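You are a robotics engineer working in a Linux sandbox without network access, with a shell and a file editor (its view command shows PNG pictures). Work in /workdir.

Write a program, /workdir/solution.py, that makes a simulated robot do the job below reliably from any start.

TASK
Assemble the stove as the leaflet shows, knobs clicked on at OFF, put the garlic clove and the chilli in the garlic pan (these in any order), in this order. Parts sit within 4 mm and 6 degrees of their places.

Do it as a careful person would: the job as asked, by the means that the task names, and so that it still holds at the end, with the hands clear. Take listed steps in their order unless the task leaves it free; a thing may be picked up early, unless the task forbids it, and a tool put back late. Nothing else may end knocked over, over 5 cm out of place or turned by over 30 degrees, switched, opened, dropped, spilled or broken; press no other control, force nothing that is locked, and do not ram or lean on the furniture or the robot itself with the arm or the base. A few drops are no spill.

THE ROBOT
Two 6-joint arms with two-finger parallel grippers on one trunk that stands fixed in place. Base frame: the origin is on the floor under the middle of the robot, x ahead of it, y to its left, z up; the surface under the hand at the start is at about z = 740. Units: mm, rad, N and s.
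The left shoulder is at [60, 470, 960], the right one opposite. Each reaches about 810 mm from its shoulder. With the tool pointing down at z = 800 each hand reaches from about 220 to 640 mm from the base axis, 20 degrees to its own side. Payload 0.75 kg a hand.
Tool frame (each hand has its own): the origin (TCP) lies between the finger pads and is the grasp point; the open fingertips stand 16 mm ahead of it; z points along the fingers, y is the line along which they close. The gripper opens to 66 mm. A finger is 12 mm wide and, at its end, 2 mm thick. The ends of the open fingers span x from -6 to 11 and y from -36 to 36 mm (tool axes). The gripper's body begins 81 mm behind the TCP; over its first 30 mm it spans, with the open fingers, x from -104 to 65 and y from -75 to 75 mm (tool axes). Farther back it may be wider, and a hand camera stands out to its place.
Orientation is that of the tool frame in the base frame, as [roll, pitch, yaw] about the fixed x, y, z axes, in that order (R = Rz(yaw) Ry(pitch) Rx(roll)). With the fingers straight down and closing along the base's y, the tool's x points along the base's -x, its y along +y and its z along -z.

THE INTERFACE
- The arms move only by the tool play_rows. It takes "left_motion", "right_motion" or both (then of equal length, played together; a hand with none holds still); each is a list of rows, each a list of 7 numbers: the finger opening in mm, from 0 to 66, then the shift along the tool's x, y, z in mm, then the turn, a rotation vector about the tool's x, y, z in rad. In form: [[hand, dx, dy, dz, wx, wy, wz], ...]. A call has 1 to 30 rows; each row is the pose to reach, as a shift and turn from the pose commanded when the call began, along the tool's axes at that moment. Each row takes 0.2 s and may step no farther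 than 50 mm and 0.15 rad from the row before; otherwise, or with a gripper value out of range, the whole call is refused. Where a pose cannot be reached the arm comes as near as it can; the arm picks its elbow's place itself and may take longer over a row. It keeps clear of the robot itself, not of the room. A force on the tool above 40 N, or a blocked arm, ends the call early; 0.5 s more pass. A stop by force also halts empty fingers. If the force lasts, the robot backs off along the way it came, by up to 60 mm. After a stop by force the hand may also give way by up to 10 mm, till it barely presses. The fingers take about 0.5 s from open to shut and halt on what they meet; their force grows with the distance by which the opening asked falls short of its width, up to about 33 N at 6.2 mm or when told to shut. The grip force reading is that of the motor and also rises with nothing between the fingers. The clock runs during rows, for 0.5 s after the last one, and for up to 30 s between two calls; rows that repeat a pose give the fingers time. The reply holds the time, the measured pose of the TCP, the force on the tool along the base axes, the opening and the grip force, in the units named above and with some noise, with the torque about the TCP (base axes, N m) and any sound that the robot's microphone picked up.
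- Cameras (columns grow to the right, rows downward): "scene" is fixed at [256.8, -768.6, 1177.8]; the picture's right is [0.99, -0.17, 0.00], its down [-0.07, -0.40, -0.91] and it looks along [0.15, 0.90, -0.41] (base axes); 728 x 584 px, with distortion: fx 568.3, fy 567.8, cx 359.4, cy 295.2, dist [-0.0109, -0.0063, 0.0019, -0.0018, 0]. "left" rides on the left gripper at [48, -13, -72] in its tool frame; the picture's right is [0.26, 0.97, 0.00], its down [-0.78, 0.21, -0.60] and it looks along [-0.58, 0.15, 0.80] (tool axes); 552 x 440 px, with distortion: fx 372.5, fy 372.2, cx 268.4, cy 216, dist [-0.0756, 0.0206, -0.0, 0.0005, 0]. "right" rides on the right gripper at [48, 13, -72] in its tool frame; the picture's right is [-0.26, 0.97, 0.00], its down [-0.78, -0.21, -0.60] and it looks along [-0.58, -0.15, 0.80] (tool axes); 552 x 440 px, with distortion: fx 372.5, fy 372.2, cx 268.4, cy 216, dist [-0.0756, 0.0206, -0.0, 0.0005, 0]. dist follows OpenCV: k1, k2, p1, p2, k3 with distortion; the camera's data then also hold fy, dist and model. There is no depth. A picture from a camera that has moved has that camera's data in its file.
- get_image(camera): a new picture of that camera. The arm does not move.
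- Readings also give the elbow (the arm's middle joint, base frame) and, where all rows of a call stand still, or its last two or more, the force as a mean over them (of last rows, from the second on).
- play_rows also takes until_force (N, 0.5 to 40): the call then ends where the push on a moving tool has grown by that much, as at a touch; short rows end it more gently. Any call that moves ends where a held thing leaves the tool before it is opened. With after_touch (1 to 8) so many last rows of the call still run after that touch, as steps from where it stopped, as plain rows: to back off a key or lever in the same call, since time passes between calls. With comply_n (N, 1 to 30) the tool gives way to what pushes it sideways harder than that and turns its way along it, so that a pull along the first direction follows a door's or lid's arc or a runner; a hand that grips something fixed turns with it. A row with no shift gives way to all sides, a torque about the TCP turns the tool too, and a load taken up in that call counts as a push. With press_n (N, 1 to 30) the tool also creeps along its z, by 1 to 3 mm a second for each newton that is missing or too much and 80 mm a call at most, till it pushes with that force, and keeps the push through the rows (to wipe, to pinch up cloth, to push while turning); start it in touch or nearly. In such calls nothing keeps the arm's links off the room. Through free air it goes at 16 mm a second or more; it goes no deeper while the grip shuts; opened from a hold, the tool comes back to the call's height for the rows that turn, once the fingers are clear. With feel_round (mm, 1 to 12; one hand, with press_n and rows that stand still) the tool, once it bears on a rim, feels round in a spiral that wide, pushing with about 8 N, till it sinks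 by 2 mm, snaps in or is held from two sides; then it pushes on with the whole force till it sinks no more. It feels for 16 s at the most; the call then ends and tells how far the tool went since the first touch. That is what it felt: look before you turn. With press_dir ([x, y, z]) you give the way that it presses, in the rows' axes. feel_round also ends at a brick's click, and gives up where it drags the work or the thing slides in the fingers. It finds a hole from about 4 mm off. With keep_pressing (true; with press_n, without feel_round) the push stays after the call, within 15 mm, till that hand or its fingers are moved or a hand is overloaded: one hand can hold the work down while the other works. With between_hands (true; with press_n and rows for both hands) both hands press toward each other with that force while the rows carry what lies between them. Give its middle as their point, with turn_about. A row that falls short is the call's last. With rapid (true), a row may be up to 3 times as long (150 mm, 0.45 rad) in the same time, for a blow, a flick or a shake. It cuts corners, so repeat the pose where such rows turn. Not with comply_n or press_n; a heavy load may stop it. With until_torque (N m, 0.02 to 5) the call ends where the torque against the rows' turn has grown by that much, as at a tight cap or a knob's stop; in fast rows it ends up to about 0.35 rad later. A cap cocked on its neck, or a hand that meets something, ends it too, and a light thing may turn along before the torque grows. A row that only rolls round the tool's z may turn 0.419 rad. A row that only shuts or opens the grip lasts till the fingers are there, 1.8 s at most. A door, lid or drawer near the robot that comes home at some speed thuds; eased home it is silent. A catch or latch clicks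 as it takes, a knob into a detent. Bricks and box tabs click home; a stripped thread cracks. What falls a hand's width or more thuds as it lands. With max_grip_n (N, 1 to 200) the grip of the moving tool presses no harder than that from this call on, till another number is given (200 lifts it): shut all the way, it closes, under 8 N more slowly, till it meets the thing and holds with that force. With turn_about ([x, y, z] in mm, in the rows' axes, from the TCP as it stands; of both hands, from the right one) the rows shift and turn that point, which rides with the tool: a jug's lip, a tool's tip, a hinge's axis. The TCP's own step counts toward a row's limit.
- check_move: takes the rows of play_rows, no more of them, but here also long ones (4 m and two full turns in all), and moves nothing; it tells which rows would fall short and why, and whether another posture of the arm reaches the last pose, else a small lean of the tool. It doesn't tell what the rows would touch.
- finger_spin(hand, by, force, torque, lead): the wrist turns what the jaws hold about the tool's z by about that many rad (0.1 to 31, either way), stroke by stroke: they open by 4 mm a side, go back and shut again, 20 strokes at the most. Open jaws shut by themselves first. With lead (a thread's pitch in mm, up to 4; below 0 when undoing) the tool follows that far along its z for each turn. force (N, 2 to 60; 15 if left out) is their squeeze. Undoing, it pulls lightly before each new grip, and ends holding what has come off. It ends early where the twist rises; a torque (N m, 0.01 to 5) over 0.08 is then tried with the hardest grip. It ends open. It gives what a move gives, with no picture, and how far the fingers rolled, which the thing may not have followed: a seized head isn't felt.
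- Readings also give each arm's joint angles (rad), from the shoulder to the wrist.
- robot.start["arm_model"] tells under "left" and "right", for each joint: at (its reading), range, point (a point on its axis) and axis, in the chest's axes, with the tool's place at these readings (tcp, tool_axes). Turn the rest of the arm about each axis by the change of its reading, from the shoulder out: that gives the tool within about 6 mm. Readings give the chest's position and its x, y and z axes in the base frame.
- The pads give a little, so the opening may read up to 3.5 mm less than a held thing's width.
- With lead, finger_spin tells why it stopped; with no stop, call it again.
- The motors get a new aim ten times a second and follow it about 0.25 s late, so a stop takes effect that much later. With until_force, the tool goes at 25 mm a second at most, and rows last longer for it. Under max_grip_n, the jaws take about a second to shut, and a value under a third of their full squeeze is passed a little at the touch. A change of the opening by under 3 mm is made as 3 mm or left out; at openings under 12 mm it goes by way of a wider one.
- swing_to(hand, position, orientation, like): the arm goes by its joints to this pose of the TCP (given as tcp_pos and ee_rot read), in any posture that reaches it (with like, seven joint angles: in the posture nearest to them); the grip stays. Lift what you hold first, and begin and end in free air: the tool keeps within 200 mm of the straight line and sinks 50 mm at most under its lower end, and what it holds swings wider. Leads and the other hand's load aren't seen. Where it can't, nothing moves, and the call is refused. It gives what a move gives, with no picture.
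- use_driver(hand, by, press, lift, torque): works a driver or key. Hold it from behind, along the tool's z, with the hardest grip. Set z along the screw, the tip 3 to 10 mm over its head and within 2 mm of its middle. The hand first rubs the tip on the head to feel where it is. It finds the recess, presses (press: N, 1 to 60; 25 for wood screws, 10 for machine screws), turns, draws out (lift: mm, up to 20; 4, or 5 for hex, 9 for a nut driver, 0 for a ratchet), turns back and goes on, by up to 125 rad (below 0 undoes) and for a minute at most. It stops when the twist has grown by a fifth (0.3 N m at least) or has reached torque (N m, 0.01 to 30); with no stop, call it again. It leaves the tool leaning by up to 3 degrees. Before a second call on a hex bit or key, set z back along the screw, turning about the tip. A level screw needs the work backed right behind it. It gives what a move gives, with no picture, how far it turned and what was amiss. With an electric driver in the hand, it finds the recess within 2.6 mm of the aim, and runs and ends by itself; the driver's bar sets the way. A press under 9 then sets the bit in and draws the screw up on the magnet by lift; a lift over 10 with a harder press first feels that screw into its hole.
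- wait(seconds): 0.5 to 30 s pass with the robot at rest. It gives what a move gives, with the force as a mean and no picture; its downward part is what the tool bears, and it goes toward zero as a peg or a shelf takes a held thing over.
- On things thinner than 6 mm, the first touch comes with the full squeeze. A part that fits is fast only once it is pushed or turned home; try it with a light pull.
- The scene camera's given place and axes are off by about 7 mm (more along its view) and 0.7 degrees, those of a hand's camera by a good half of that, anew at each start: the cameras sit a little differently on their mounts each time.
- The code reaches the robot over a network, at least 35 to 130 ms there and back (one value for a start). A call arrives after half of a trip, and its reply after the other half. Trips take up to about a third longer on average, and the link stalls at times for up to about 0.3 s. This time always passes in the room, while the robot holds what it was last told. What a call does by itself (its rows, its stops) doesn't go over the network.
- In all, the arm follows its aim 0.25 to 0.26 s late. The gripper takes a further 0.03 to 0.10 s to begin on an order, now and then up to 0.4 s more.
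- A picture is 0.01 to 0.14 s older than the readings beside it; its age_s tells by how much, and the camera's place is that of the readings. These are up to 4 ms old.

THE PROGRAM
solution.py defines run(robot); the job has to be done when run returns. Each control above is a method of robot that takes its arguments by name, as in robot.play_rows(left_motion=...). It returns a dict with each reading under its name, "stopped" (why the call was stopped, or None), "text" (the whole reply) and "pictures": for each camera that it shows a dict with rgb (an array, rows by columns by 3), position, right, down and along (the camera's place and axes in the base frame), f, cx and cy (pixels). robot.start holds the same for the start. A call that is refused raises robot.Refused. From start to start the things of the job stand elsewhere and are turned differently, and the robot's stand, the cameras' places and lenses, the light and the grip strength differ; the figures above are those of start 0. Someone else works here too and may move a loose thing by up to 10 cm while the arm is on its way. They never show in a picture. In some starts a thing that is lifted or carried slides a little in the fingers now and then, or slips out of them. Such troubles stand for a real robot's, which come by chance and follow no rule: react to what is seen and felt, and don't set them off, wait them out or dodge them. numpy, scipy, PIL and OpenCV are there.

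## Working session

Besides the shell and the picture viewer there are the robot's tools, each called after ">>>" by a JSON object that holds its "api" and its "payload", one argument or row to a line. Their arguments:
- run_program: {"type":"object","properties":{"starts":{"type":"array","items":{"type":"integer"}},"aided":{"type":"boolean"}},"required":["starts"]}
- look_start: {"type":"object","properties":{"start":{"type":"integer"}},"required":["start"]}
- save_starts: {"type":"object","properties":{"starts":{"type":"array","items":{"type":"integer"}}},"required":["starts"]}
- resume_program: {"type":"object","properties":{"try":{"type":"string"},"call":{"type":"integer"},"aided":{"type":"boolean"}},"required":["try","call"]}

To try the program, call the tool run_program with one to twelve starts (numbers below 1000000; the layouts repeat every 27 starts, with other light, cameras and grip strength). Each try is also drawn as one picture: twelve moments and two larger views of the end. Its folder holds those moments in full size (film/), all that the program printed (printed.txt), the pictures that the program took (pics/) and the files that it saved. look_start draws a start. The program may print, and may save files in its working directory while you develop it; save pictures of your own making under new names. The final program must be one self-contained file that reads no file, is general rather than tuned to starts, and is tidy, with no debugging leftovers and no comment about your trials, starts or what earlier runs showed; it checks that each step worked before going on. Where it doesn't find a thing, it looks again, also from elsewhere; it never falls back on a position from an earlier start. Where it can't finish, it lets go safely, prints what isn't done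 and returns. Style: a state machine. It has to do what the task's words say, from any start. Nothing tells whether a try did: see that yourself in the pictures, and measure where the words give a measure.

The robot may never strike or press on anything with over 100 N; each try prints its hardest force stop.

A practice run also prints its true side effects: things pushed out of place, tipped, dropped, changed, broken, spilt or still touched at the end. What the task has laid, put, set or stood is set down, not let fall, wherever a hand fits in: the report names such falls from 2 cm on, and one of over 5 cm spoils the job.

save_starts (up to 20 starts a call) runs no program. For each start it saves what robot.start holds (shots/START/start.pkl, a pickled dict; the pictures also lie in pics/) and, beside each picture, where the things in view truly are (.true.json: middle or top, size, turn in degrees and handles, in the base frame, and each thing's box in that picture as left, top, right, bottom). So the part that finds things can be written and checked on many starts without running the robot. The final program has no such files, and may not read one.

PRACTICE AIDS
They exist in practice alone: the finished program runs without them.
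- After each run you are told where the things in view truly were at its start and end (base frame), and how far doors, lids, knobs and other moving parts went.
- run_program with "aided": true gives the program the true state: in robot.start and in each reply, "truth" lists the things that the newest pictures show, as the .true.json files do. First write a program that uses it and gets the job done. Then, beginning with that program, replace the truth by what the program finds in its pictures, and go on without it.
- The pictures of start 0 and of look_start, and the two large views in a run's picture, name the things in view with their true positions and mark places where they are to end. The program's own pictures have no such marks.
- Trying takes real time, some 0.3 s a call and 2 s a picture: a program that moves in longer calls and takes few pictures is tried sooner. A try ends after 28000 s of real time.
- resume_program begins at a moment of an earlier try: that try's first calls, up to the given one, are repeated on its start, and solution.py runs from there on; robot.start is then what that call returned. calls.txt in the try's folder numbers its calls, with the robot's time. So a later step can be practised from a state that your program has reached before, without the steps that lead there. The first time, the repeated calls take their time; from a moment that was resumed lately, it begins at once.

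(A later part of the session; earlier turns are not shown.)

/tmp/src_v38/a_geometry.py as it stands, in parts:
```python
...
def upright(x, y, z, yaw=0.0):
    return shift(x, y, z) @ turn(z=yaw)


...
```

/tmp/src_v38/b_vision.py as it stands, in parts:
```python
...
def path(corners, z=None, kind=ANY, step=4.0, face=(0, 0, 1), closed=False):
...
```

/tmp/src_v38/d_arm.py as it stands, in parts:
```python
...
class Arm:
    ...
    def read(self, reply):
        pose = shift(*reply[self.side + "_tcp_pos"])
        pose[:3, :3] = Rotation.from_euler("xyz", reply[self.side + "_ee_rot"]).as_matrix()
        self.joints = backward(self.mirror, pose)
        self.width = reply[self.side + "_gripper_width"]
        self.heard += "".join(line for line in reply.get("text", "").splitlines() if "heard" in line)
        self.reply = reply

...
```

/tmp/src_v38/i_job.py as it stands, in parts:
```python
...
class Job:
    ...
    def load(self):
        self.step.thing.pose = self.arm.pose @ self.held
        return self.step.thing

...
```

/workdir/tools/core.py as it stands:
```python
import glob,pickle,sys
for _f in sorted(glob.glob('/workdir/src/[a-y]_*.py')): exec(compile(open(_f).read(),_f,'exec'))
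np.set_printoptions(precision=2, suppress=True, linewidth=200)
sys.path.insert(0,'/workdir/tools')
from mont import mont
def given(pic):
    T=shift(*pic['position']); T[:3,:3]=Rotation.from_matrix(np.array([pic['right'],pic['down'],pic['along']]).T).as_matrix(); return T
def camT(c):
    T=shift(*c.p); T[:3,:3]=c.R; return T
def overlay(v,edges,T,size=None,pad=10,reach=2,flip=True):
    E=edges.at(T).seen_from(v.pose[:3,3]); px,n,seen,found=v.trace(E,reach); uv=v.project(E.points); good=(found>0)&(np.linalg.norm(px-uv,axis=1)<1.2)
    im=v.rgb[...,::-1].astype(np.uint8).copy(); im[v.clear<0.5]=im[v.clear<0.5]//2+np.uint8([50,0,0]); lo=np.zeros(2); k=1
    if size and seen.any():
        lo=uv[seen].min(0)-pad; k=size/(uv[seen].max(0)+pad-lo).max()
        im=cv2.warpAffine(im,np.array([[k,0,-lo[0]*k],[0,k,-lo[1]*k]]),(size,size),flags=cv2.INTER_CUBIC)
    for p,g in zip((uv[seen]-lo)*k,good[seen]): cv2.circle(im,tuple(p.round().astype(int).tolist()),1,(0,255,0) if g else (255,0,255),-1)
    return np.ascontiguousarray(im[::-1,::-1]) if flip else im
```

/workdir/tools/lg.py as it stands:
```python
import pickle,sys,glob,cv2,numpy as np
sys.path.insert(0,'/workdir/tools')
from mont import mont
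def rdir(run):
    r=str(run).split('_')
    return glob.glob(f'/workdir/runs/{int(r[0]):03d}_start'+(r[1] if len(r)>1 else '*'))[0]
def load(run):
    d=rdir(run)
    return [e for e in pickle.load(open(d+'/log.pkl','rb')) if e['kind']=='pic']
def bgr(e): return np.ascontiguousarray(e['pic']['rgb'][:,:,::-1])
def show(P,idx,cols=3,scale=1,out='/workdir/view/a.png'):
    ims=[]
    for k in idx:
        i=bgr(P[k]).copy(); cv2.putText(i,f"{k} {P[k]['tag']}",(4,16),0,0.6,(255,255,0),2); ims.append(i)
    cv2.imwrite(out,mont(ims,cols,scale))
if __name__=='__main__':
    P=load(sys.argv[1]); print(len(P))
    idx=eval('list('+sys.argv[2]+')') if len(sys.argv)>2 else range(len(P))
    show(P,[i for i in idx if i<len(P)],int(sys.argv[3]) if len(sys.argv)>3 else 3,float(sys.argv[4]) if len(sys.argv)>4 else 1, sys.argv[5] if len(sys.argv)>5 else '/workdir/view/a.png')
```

```bash
cd /workdir/tools; sed -n 166,212p ../runs/038_start207/out.txt | cut -c1-220; cat calls.py; python calls.py 38_207 400 472 | cut -c1-170
```

```text
     #398 bring 0: (0.5 -0.7 1.8|-0.1 0.0 -0) [-0.2, -0.6, -0.7]
     #399 bring -3: (1.0 -1.0 -0.1|-0.2 0.1 0) [0.6, -0.5, 0.3]
   #403 track d[0. 0. 0.] 0.91 (36.1 -129.7 809.0|-0.2 0.1 0) was (-0.2 -1.3 1.0|0.0 0.0 -0) T(36 -129 827|0 -180)
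   CHECK done 0.36
#403 PLAN -> State.REVIEW knob on the large burner's spindle
#404 REVIEW PLAN None
#403 t=771 PLAN knob on the large burner's spindle try 1 right cost 2.1 tilt 0 from (-139.1 -463.5 743.9|-0.0 0.0 19) to (-102.0 -200.0 810.0|0.0 0.0 -15) 
   #406 track d[0. 0. 0.] 1.00 (-138.8 -463.3 744.8|-0.3 0.1 19) was (-0.3 -0.2 -0.8|-0.0 0.0 -0) T(-139 -463 756|0 -71)
   #409 grasp CARRY w 12.5 0.0 (-0.3 0.0 -0.4|0.4 0.0 0)
   #412 load d[-0.4  0.2 -0.6] 0.92  slid (-0.2 0.4 -0.7|0.4 0.1 0) at (-101.8 -199.5 833.9|0.2 0.0 -15) T(-102 -199 846|0 -105) w 11.8
     #414 bring 7: (1.2 -0.3 6.8|-0.2 0.1 -0) [0.3, -1.8, 1.5]
     #415 bring 4: (0.0 0.8 4.4|-0.1 -0.3 -0) [0.0, 0.3, 1.8]
     #416 bring 0: (0.5 1.2 0.3|-0.1 -0.3 0) [0.0, -0.6, 0.2]
     #417 bring -3: (1.3 1.5 -0.2|-0.3 -0.3 0) [0.1, 0.6, 8.8]
#419 t=801 PLAN knob on the large burner's spindle try 2 left cost 1.2 tilt 0 from (-100.7 -198.5 810.0|0.0 0.0 -15) to (-104.0 130.0 811.0|0.0 0.0 0) 
   #422 track d[ 0.4  0.4 -0.4] 0.98 (-103.2 -206.3 809.6|0.0 0.0 -14) was (2.5 7.8 0.4|0.0 0.0 -1) T(-103 -206 822|0 -104)
   #430 grasp CARRY w 12.0 0.8 (-0.3 0.0 -1.2|-0.2 -0.6 0)
   #434 load d[-0.1  0.8  0.6] 0.96  slid (-0.5 0.2 -0.7|-0.2 -0.5 0) at (-101.7 129.4 846.9|-0.3 0.2 -0) T(-102 130 859|0 -90) w 11.8
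     #435 bring 17: (0.0 -1.0 17.6|-0.0 0.0 0) [0.5, 1.2, 1.2]
   #436 load d[-0.2  1.   0.8] 0.96  slid (-0.5 0.2 -1.0|0.2 -0.4 0) at (-103.9 129.3 828.7|0.3 0.2 -0) T(-104 130 841|0 -90) w 11.8
     #437 bring 14: (0.4 -0.1 13.9|-0.1 -0.2 -0) [-0.6, 0.1, 1.1]
     #438 bring 8: (-0.0 -1.1 8.8|-0.1 0.2 0) [-0.5, 0.1, 5.4]
     #439 bring 4: (0.3 -1.2 8.5|-0.2 0.4 -0) [-3.6, 1.7, 16.1]
  #440 play_rows STOP ['the left tool went since the first touch: [0.0, 1.0, -9.1]', 'heard: snap', 'stopped in row 10 (left hand): it sank and bears again, or is held from two sides; the commanded pose is now the measur
     #441 push 10: (0.2 -0.5 -0.7|-0.2 0.5 -0) [-0.3, -0.7, 2.0]
   #445 track d[0.1 0.5 0.1] 1.00 (-103.7 129.8 810.1|-0.2 -0.0 -0) was (-0.1 -0.3 0.9|0.0 0.0 0) T(-104 130 823|0 -90)
   CHECK done 0.27
#445 PLAN -> State.REVIEW knob on the small burner's spindle
#446 REVIEW PLAN None
#445 t=846 PLAN knob on the small burner's spindle try 1 right cost 1.1 tilt 0 from (-145.9 -528.5 743.9|-0.0 0.1 -45) to (-104.0 -130.0 811.0|0.0 0.0 0) 
   #448 track d[0. 0. 0.] 0.99 (-145.9 -528.8 744.2|0.0 -0.0 -46) was (0.0 0.3 -0.3|-0.0 0.1 1) T(-146 -528 756|0 -136)
   #452 grasp CARRY w 11.5 14.1 (1.2 0.0 -1.2|-0.2 -0.3 1)
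   #455 load d[-0.4 -0.  -0.7] 0.95  slid (1.4 0.6 -1.1|-0.5 -0.3 1) at (-100.8 -129.1 846.8|-0.2 -0.5 -0) T(-101 -129 860|1 -90) w 11.5
     #460 bring 17: (-0.3 -1.9 14.1|0.2 0.5 -0) [4.3, 7.2, -1.1]
   #461 load d[-0.6 -0.2 -0.7] 0.95  slid (1.5 0.6 -0.7|-1.2 -0.3 1) at (-104.1 -132.2 825.5|-0.5 0.6 -0) T(-104 -132 838|1 -90) w 11.5
     #466 bring 14: (-1.4 -1.1 11.9|0.2 0.2 0) [2.2, 4.7, -0.3]
     #467 bring 8: (-0.4 -0.0 8.2|-0.1 0.1 0) [-2.6, -5.2, 1.4]
     #468 bring 4: (0.5 0.1 3.4|0.0 -0.3 -0) [-0.9, 0.8, 1.4]
     #469 bring 0: (0.7 0.4 0.2|0.0 -0.0 -0) [-1.4, -3.1, 2.8]
     #470 bring -3: (-0.1 3.9 0.3|-0.4 -0.7 0) [1.6, 4.0, 9.3]
  #471 play_rows  []
     #472 push 25: (0.3 3.9 0.4|-0.8 -1.4 0) [2.6, 6.3, 1.7]
  #473 play_rows  ['heard: snap']
     #474 push 30: (0.1 3.7 -1.0|-1.6 -2.6 0) [2.2, 6.2, 1.6]
   #479 track d[ 0.6 -1.2  0.7] 0.96 (-103.3 -128.5 810.7|-0.2 0.1 -1) was (-0.6 2.2 0.3|0.0 0.0 2) T(-104 -127 823|0 -91)
   CHECK done 0.41
#479 PLAN -> State.REVIEW spoon in its rest
from rl import *
r=Run(sys.argv[1]); a,b=int(sys.argv[2]),int(sys.argv[3])
for n in range(a,b+1):
    if n not in r.calls: continue
    c=r.calls[n]; o=c['o']; kw=c['kw']
    side='left' if 'left_motion' in kw or kw.get('hand')=='left' or kw.get('camera')=='left' else 'right'
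    rows=kw.get(side+'_motion')
    opt={k:v for k,v in kw.items() if 'motion' not in k and k not in('position','orientation')}
    s=f"#{n} {c['name']} {side[0]} {opt if opt else ''}"
    if rows: s+=f" rows {len(rows)} last {np.round(rows[-1],2).tolist()}"
    if side+'_tcp_pos' in o: s+=f"\n     t {o['clock']} tcp {o[side+'_tcp_pos']} F {o[side+'_contact_force']} T {o[side+'_ft_torque']} w {o[side+'_gripper_width']} g {o[side+'_grasp_force']}"
    print(s)
#400 play_rows l {'max_grip_n': 200.0} rows 4 last [28.0, -1.29, 2.08, -6.25, -0.01, -0.01, -0.0]
     t 766.7 tcp [415.3, 49.0, 844.0] F [1.2, -3.4, 0.5] T [0.07, 0.04, -0.01] w 27.5 g 0.0
#401 play_rows l  rows 7 last [28.0, -4.16, 2.34, -53.57, -0.01, -0.02, -0.0]
     t 768.7 tcp [415.1, 48.5, 886.5] F [2.4, -2.2, -1.5] T [0.05, -0.01, -0.02] w 27.5 g 0.0
#402 play_rows l  rows 8 last [66.0, -10.35, -38.93, -91.13, 0.01, 0.0, -0.56]
     t 770.9 tcp [375.9, 40.7, 978.0] F [-0.4, 0.0, -2.5] T [-0.03, -0.07, -0.03] w 65.5 g 0.1
#403 get_image l {'camera': 'left'}
#404 play_rows l  rows 16 last [66.0, 340.42, 202.09, 16.78, -0.06, 0.01, -0.92]
     t 778.7 tcp [336.2, 427.9, 951.3] F [3.4, -0.5, 1.7] T [0.01, 0.11, -0.05] w 65.5 g 0.0
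#405 play_rows r  rows 9 last [30.0, 37.48, 112.01, 137.57, -0.01, 0.01, -0.48]
     t 781.1 tcp [286.2, -338.5, 811.9] F [1.1, 0.4, 1.0] T [0.0, -0.04, 0.0] w 29.8 g 0.1
#406 get_image r {'camera': 'right'}
#407 play_rows r  rows 3 last [30.0, -0.78, 1.27, 19.49, 0.0, -0.01, -0.0]
     t 782.5 tcp [285.2, -338.0, 792.3] F [2.1, -0.1, 2.9] T [0.0, 0.05, 0.04] w 29.8 g 0.0
#408 play_rows r  rows 5 last [30.0, -1.35, -1.37, 23.64, -0.01, 0.0, 0.01]
     t 784.1 tcp [285.5, -337.0, 769.0] F [0.2, 0.5, 7.4] T [-0.16, 0.06, -0.05] w 29.8 g 0.1
#409 play_rows r {'max_grip_n': 10.0} rows 4 last [0.0, -3.95, 1.46, -4.1, 0.0, -0.02, -0.0]
     t 785.5 tcp [285.7, -336.4, 769.2] F [0.6, 0.2, -1.0] T [-0.04, 0.07, -0.07] w 12.5 g 0.0
#410 play_rows r  rows 5 last [0.0, -4.46, -0.6, -24.48, 0.0, -0.02, 0.0]
     t 787.1 tcp [285.7, -337.5, 789.8] F [-1.6, -1.2, -2.9] T [0.05, -0.05, 0.03] w 11.8 g 9.0
#411 play_rows r  rows 22 last [0.0, -127.99, 228.47, -76.27, 0.02, -0.02, 0.61]
     t 792.2 tcp [299.3, -75.2, 859.4] F [-1.7, -3.3, 0.9] T [-0.06, 0.02, 0.02] w 11.8 g 9.2
#412 get_image r {'camera': 'right'}
#413 play_rows r  rows 3 last [0.0, -0.8, -4.29, 20.32, 0.01, 0.0, 0.01]
     t 793.6 tcp [299.3, -75.0, 843.8] F [0.9, 1.1, 1.2] T [-0.08, 0.03, 0.03] w 11.8 g 8.4
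#414 play_rows r  rows 2 last [0.0, -0.89, 0.57, -1.31, 0.0, -0.0, 0.0]
     t 794.7 tcp [300.0, -76.1, 842.6] F [0.3, -1.8, 1.5] T [-0.01, 0.05, 0.02] w 11.8 g 9.3
#415 play_rows r  rows 2 last [0.0, 1.82, -0.74, 4.66, 0.0, 0.0, -0.01]
     t 795.7 tcp [298.7, -75.3, 840.1] F [0.0, 0.3, 1.8] T [0.0, -0.09, -0.02] w 11.8 g 8.9
#416 play_rows r  rows 2 last [0.0, -0.78, 2.1, 2.31, -0.0, -0.0, -0.01]
     t 796.7 tcp [299.1, -74.8, 836.0] F [0.0, -0.6, 0.2] T [-0.01, 0.01, -0.06] w 11.8 g 9.1
#417 play_rows r  rows 2 last [0.0, 0.76, -2.17, 4.85, 0.01, 0.0, 0.01]
     t 797.7 tcp [299.8, -74.4, 835.5] F [0.1, 0.6, 8.8] T [-0.11, 0.23, -0.01] w 11.8 g 9.2
#418 play_rows r {'max_grip_n': 200.0} rows 4 last [30.0, -2.15, 4.83, -10.5, -0.02, -0.01, -0.0]
     t 799.1 tcp [299.9, -74.0, 835.5] F [1.2, 0.3, -1.2] T [-0.03, 0.08, -0.01] w 29.8 g 0.1
#419 play_rows r  rows 7 last [30.0, -3.09, -0.19, -51.84, -0.02, -0.01, 0.01]
     t 801.1 tcp [300.1, -75.3, 879.3] F [0.0, -0.2, -3.2] T [0.05, -0.03, 0.05] w 29.8 g 0.0
#420 play_rows r  rows 16 last [30.0, -73.86, -366.45, -51.6, 0.04, 0.07, -0.14]
     t 805.0 tcp [324.1, -438.4, 952.5] F [4.0, 1.7, 0.2] T [-0.05, -0.07, -0.04] w 29.8 g 0.1
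#421 play_rows l  rows 20 last [30.0, 46.64, -507.7, 73.14, 0.04, 0.04, 0.17]
     t 809.7 tcp [287.6, -75.8, 875.1] F [-1.7, 1.5, 0.8] T [0.06, 0.06, 0.04] w 29.5 g 0.0
#422 get_image l {'camera': 'left'}
#423 play_rows l  rows 3 last [30.0, -1.03, -6.76, 20.26, -0.0, -0.0, -0.01]
     t 811.5 tcp [291.3, -81.9, 854.5] F [-1.5, 3.1, 1.0] T [0.03, 0.03, -0.07] w 29.5 g 0.1
#424 play_rows l  rows 2 last [30.0, 0.67, -0.78, -0.67, -0.0, -0.0, 0.01]
     t 812.6 tcp [291.0, -82.3, 854.1] F [-3.5, 8.9, -0.3] T [-0.09, -0.01, 0.01] w 29.5 g 0.0
#425 play_rows l  rows 2 last [30.0, -0.12, -2.01, -12.14, 0.02, -0.01, 0.0]
     t 813.6 tcp [290.1, -82.7, 851.5] F [4.8, -12.0, -0.9] T [0.03, -0.01, 0.04] w 29.5 g 0.0
#426 play_rows l  rows 2 last [30.0, -2.55, 1.66, 2.12, -0.0, 0.0, -0.0]
     t 814.6 tcp [290.0, -82.9, 854.0] F [1.3, -3.3, -0.6] T [0.08, 0.03, 0.0] w 29.5 g 0.1
#427 play_rows l  rows 2 last [30.0, 0.91, 1.1, 5.92, -0.01, 0.01, 0.0]
     t 815.6 tcp [289.8, -84.1, 856.3] F [1.6, -3.9, 0.4] T [0.07, 0.02, 0.01] w 29.5 g 0.1
#428 play_rows l  rows 6 last [30.0, -0.88, -0.95, 12.63, 0.02, -0.01, -0.0]
     t 817.4 tcp [290.2, -84.1, 832.3] F [5.8, -11.1, 0.1] T [0.12, 0.0, 0.03] w 29.5 g 0.4
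#429 play_rows l  rows 2 last [30.0, -0.63, 0.33, -0.24, -0.0, -0.0, -0.0]
     t 818.4 tcp [290.2, -84.1, 832.4] F [4.8, -10.4, -0.6] T [0.06, 0.02, 0.03] w 29.5 g 0.1
#430 play_rows l {'max_grip_n': 10.0} rows 4 last [0.0, 1.03, -0.72, 4.98, -0.0, 0.01, 0.01]
     t 819.9 tcp [289.9, -85.1, 833.1] F [-1.1, 1.9, -0.2] T [-0.1, 0.0, 0.01] w 12.0 g 0.8
#431 play_rows l  rows 5 last [0.0, -1.3, -3.34, -27.76, 0.02, -0.0, 0.0]
     t 821.5 tcp [290.2, -86.5, 863.0] F [-3.0, 6.1, -1.1] T [-0.02, -0.04, 0.0] w 11.8 g 12.9
#432 play_rows l  rows 30 last [0.0, 47.23, 269.54, -94.54, -0.05, 0.0, -0.21]
     t 828.2 tcp [287.5, 190.9, 941.0] F [3.4, -4.3, -0.6] T [0.05, 0.06, 0.01] w 11.8 g 12.3
#433 play_rows l  rows 11 last [0.0, 30.71, 68.38, 75.32, -0.0, -0.0, -0.04]
     t 831.0 tcp [258.3, 254.0, 871.3] F [-0.3, -0.8, 0.9] T [0.06, 0.09, -0.02] w 11.8 g 12.3
#434 get_image l {'camera': 'left'}
#435 play_rows l  rows 3 last [0.0, 3.95, -0.96, 18.49, -0.0, 0.0, -0.0]
     t 832.4 tcp [256.0, 253.3, 853.0] F [0.5, 1.2, 1.2] T [0.05, 0.05, -0.02] w 11.8 g 12.3
#436 get_image l {'camera': 'left'}
#437 play_rows l  rows 2 last [0.0, -0.28, 0.86, 3.16, -0.01, -0.01, 0.0]
     t 833.6 tcp [256.1, 253.9, 849.4] F [-0.6, 0.1, 1.1] T [-0.01, 0.04, -0.02] w 11.8 g 12.8
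#438 play_rows l  rows 3 last [0.0, 0.24, 0.56, 5.87, 0.0, 0.0, -0.0]
     t 834.8 tcp [255.8, 253.1, 844.4] F [-0.5, 0.1, 5.4] T [0.09, 0.09, 0.02] w 11.8 g 12.5
#439 play_rows l  rows 2 last [0.0, -0.36, 0.62, 3.96, -0.0, -0.0, -0.0]
     t 835.8 tcp [256.1, 253.1, 844.1] F [-3.6, 1.7, 16.1] T [0.17, 0.18, -0.02] w 11.8 g 12.6
#440 play_rows l {'press_n': 10, 'press_dir': [0.00634435215223087, 0.012570352170515376, 0.9999008628069462], 'max_grip_n': 200, 'feel_round': 4} rows 10 last [0.0, 0.0,
     t 838.6 tcp [255.9, 253.9, 834.9] F [-0.3, -0.6, 2.8] T [0.32, 0.02, 0.0] w 11.2 g 33.1
#441 swing_to l {'hand': 'left'}
     t 839.4 tcp [255.9, 254.0, 835.0] F [-0.3, -0.7, 2.0] T [0.32, 0.07, -0.07] w 11.2 g 32.9
#442 play_rows l {'max_grip_n': 200.0} rows 4 last [30.0, -2.54, -2.79, -2.66, 0.0, -0.0, 0.0]
     t 840.8 tcp [256.1, 254.2, 835.4] F [-0.5, 0.2, -0.9] T [0.02, -0.04, 0.0] w 30.2 g 0.0
#443 play_rows l  rows 6 last [30.0, -2.78, -3.04, -48.67, 0.01, -0.0, -0.0]
     t 842.6 tcp [256.3, 254.0, 881.9] F [0.1, 0.0, -2.4] T [-0.08, -0.03, 0.0] w 30.2 g 0.1
#444 play_rows l  rows 12 last [66.0, 9.24, -8.77, -42.75, -0.15, 0.31, 0.94]
     t 845.6 tcp [249.3, 247.2, 928.8] F [-1.6, 3.4, -0.2] T [-0.03, -0.07, 0.05] w 66.0 g 0.1
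#445 get_image l {'camera': 'left'}
#446 play_rows l  rows 14 last [66.0, 88.7, 189.39, -2.25, 0.08, -0.3, -0.85]
     t 849.2 tcp [338.7, 431.0, 949.7] F [3.1, 0.2, 0.5] T [0.02, 0.04, 0.0] w 66.0 g 0.2
#447 play_rows r  rows 10 last [30.0, 37.67, 44.89, 142.8, -0.0, 0.02, 0.64]
     t 851.9 tcp [283.7, -403.1, 811.4] F [1.1, -0.1, 1.7] T [0.0, -0.01, 0.08] w 29.8 g 0.0
#448 get_image r {'camera': 'right'}
#449 play_rows r  rows 3 last [30.0, -2.55, -0.74, 19.94, -0.01, 0.0, 0.01]
     t 853.2 tcp [282.4, -403.2, 791.3] F [0.7, 1.3, 1.5] T [-0.04, 0.03, 0.05] w 29.8 g 0.1
#450 play_rows r  rows 2 last [30.0, -5.85, 6.67, -5.04, -0.02, -0.01, -0.0]
     t 854.2 tcp [284.5, -403.7, 791.6] F [-2.0, -0.5, -0.6] T [0.04, -0.02, 0.0] w 29.8 g 0.1
#451 play_rows r  rows 5 last [30.0, 6.85, -4.04, 28.08, 0.01, 0.02, -0.0]
     t 855.9 tcp [284.4, -402.4, 769.2] F [0.8, -0.5, 5.8] T [0.0, 0.02, -0.02] w 29.8 g 0.0
#452 play_rows r {'max_grip_n': 10.0} rows 4 last [0.0, -2.37, 3.65, -4.24, -0.01, -0.01, 0.01]
     t 857.7 tcp [283.6, -402.0, 769.4] F [0.6, -1.0, 0.9] T [0.09, -0.04, 0.04] w 11.5 g 14.1
#453 play_rows r  rows 5 last [0.0, -2.5, 2.51, -23.79, -0.01, -0.01, 0.01]
     t 859.3 tcp [284.2, -401.5, 789.9] F [-1.3, -0.5, -2.4] T [0.02, -0.06, -0.01] w 11.5 g 13.1
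#454 play_rows r  rows 29 last [0.0, 248.36, 312.01, -96.22, -0.0, -0.05, -0.79]
     t 865.8 tcp [291.7, -5.1, 873.1] F [-2.8, -6.7, -1.3] T [0.06, 0.02, -0.09] w 11.5 g 13.6
#455 get_image r {'camera': 'right'}
#456 play_rows r  rows 3 last [0.0, 4.21, -1.84, 21.38, 0.01, 0.01, -0.0]
     t 867.2 tcp [291.8, -5.2, 855.7] F [-0.1, 0.6, 1.5] T [0.05, 0.01, 0.0] w 11.5 g 12.6
#457 play_rows r  rows 2 last [0.0, 0.37, 0.54, -8.59, -0.01, -0.01, -0.0]
     t 868.2 tcp [290.2, -5.9, 855.2] F [0.9, 1.8, -0.8] T [0.02, -0.01, -0.03] w 11.5 g 13.6
#458 play_rows r  rows 2 last [0.0, 0.77, -0.04, 0.4, -0.0, -0.0, 0.0]
     t 869.2 tcp [290.1, -4.7, 855.5] F [2.4, 5.5, 0.0] T [-0.06, -0.03, -0.07] w 11.5 g 13.1
#459 play_rows r  rows 2 last [0.0, 0.63, -0.77, 0.59, 0.0, -0.0, 0.0]
     t 870.2 tcp [289.5, -5.9, 852.4] F [3.5, 7.2, -0.9] T [0.01, 0.05, 0.04] w 11.5 g 13.5
#460 play_rows r  rows 2 last [0.0, -2.74, -3.94, -0.81, 0.01, 0.01, 0.01]
     t 871.2 tcp [288.8, -7.9, 851.6] F [4.3, 7.2, -1.1] T [0.07, 0.0, 0.01] w 11.5 g 13.4
#461 get_image r {'camera': 'right'}
#462 play_rows r  rows 2 last [0.0, -6.48, 3.9, 7.29, -0.01, 0.01, -0.0]
     t 872.4 tcp [292.3, -5.8, 852.8] F [-3.9, -5.2, 0.2] T [-0.06, -0.01, -0.05] w 11.5 g 13.3
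#463 play_rows r  rows 2 last [0.0, 11.45, 0.68, 1.03, 0.01, 0.01, -0.01]
     t 873.4 tcp [288.1, -3.9, 851.9] F [2.2, 2.5, -0.3] T [0.04, -0.03, 0.01] w 11.5 g 12.8
#464 play_rows r  rows 2 last [0.0, -7.56, -6.52, 0.93, 0.01, -0.0, 0.02]
     t 874.4 tcp [290.3, -7.8, 849.2] F [1.9, 4.4, -0.3] T [-0.03, 0.07, -0.03] w 11.5 g 13.6
#465 play_rows r  rows 2 last [0.0, 4.25, 9.16, -7.12, -0.01, -0.01, -0.02]
     t 875.5 tcp [288.4, -3.9, 853.1] F [-0.3, -0.9, -0.4] T [-0.04, 0.05, -0.02] w 11.5 g 13.3
#466 play_rows r  rows 2 last [0.0, -3.16, -8.73, 5.95, 0.01, 0.01, 0.02]
     t 876.5 tcp [287.8, -7.2, 849.0] F [2.2, 4.7, -0.3] T [-0.05, 0.05, -0.01] w 11.5 g 12.6
#467 play_rows r  rows 2 last [0.0, 1.68, 5.51, 8.34, -0.0, -0.0, -0.01]
     t 877.5 tcp [288.6, -6.0, 845.3] F [-2.6, -5.2, 1.4] T [-0.03, 0.05, 0.02] w 11.5 g 13.3
#468 play_rows r  rows 2 last [0.0, -1.64, -4.06, 6.7, 0.01, 0.01, 0.01]
     t 878.5 tcp [289.4, -5.9, 840.4] F [-0.9, 0.8, 1.4] T [-0.07, 0.0, -0.03] w 11.5 g 13.1
#469 play_rows r  rows 2 last [0.0, 4.09, 5.99, 1.13, -0.01, -0.01, -0.02]
     t 879.5 tcp [289.6, -5.5, 837.3] F [-1.4, -3.1, 2.8] T [-0.06, 0.05, -0.1] w 11.5 g 13.5
#470 play_rows r  rows 2 last [0.0, -1.48, -4.08, 5.71, 0.01, 0.01, 0.01]
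     t 880.5 tcp [288.3, -2.4, 837.3] F [1.6, 4.0, 9.3] T [-0.06, 0.04, 0.01] w 11.5 g 12.9
#471 play_rows r {'press_n': 25, 'press_dir': [-0.01439768239395994, -0.007027986453529121, 0.9998716488370359], 'max_grip_n': 200} rows 10 last [0.0, 0.0, 0.0, 0.0, 0.0,
     t 883.1 tcp [288.5, -2.2, 837.1] F [-4.6, -6.6, 25.7] T [-0.33, 0.16, -0.05] w 11.2 g 32.7
#472 swing_to r {'hand': 'right'}
     t 884.0 tcp [288.4, -2.6, 837.2] F [2.6, 6.3, 1.7] T [-0.04, 0.09, -0.06] w 11.2 g 33.0
```

```bash
cd /workdir/tools; cat > t120.py <<'EOF'
"""seated parts / stove that move while no hand is near"""
from rl import *
import re,os
SEAT={'drip bowl':805,'large burner head':807,'small burner head':807,'large burner cap':827,'small burner cap':827,'pan support':827,'stove knob':823,'stirring spoon':816,'table stove body':780}
for d in sorted(glob.glob('/workdir/runs/0[23]*_start*')):
    if int(d.split('/')[-1][:3])<int(sys.argv[1]) or not os.path.exists(d+'/log.pkl'): continue
    try: log=pickle.load(open(d+'/log.pkl','rb'))
    except Exception: continue
    calls=[e for e in log if e['t']=='call']; prev={}; S=None; pn=None
    plans=[(int(m.group(1)),m.group(2)) for m in re.finditer(r'#(\d+) t=\d+ PLAN (.*?) try',open(d+'/out.txt').read())]
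    pose=None
    for c in calls:
        tr_=c['o'].get('truth') or []
        now={}
        for t in tr_:
            if t['name'] in SEAT and 'centre' in t: now.setdefault(t['name'],[]).append(t)
        if 'table stove body' in now and S is None:
            b=now['table stove body'][0]; S=upright(*b['centre'][:2],0,np.radians(b['yaw']+90))
        if S is None: continue
        if 'left_tcp_pos' in c['o']: pose=c['o']
        ev=[]
        for k,ts in now.items():
            for t0,n0 in prev.get(k,[]):
                p0=np.array(t0['centre'])
                if abs(p0[2]-SEAT[k])>1.5: continue
                if len(ts)<len(prev[k]): continue
                dm=min(np.linalg.norm(np.array(t['centre'])-p0) for t in ts)
                hand=min(np.linalg.norm(np.array(pose[s+'_tcp_pos'])-p0) for s in ('left','right'))
                step=[p for n,p in plans if n<c['n']][-1:] 
                if dm>(2.5 if 'body' in k else 5) and (k.split()[-1] not in str(step) or hand>200): ev.append('%s %.0fmm hand %.0f since #%d'%(k,dm,hand,n0))
            prev[k]=[(t,c['n']) for t in ts]
        if ev and pose:
            side='left' if 'left_motion' in c['kw'] or c['kw'].get('hand')=='left' or c['kw'].get('camera')=='left' else 'right'
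            print(d.split('/')[-1],'#%d'%c['n'],c['name'],side[0],'F',pose[side+'_contact_force'],'z',pose[side+'_tcp_pos'][2],[p for n,p in plans if n<c['n']][-1:],ev,flush=True)
EOF
OMP_NUM_THREADS=1 python t120.py 28 | cut -c1-260 | head -70
```

```text
029_start114 #254 play_rows l F [-4.5, 3.6, -0.6] z 831.2 ['small burner head on its jet'] ['drip bowl 11mm hand 26 since #253', 'drip bowl 13mm hand 257 since #253']
029_start114 #468 play_rows l F [-0.1, 1.9, 3.3] z 913.2 ['drip bowl in the large well'] ['table stove body 11mm hand 237 since #467', 'large burner head 45mm hand 124 since #467', 'large burner cap 67mm hand 108 since #467', 'small burner head 7mm hand 340 si
033_start124 #237 play_rows l F [1.0, -0.8, 0.7] z 844.8 ['small burner head on its jet'] ['drip bowl 19mm hand 40 since #236', 'drip bowl 179mm hand 258 since #236']
033_start124 #549 play_rows l F [6.7, -1.9, -0.3] z 971.7 ['drip bowl in the large well'] ['small burner cap 53mm hand 231 since #548']
033_start127 #303 play_rows l F [2.7, -0.3, -1.3] z 837.1 ['large burner cap on its head'] ['drip bowl 6mm hand 258 since #302']
038_start207 #470 play_rows r F [1.6, 4.0, 9.3] z 837.3 ["knob on the small burner's spindle"] ['table stove body 5mm hand 175 since #469', 'drip bowl 6mm hand 223 since #469', 'large burner head 6mm hand 221 since #469', 'large burner cap 6mm hand 209 since #
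```

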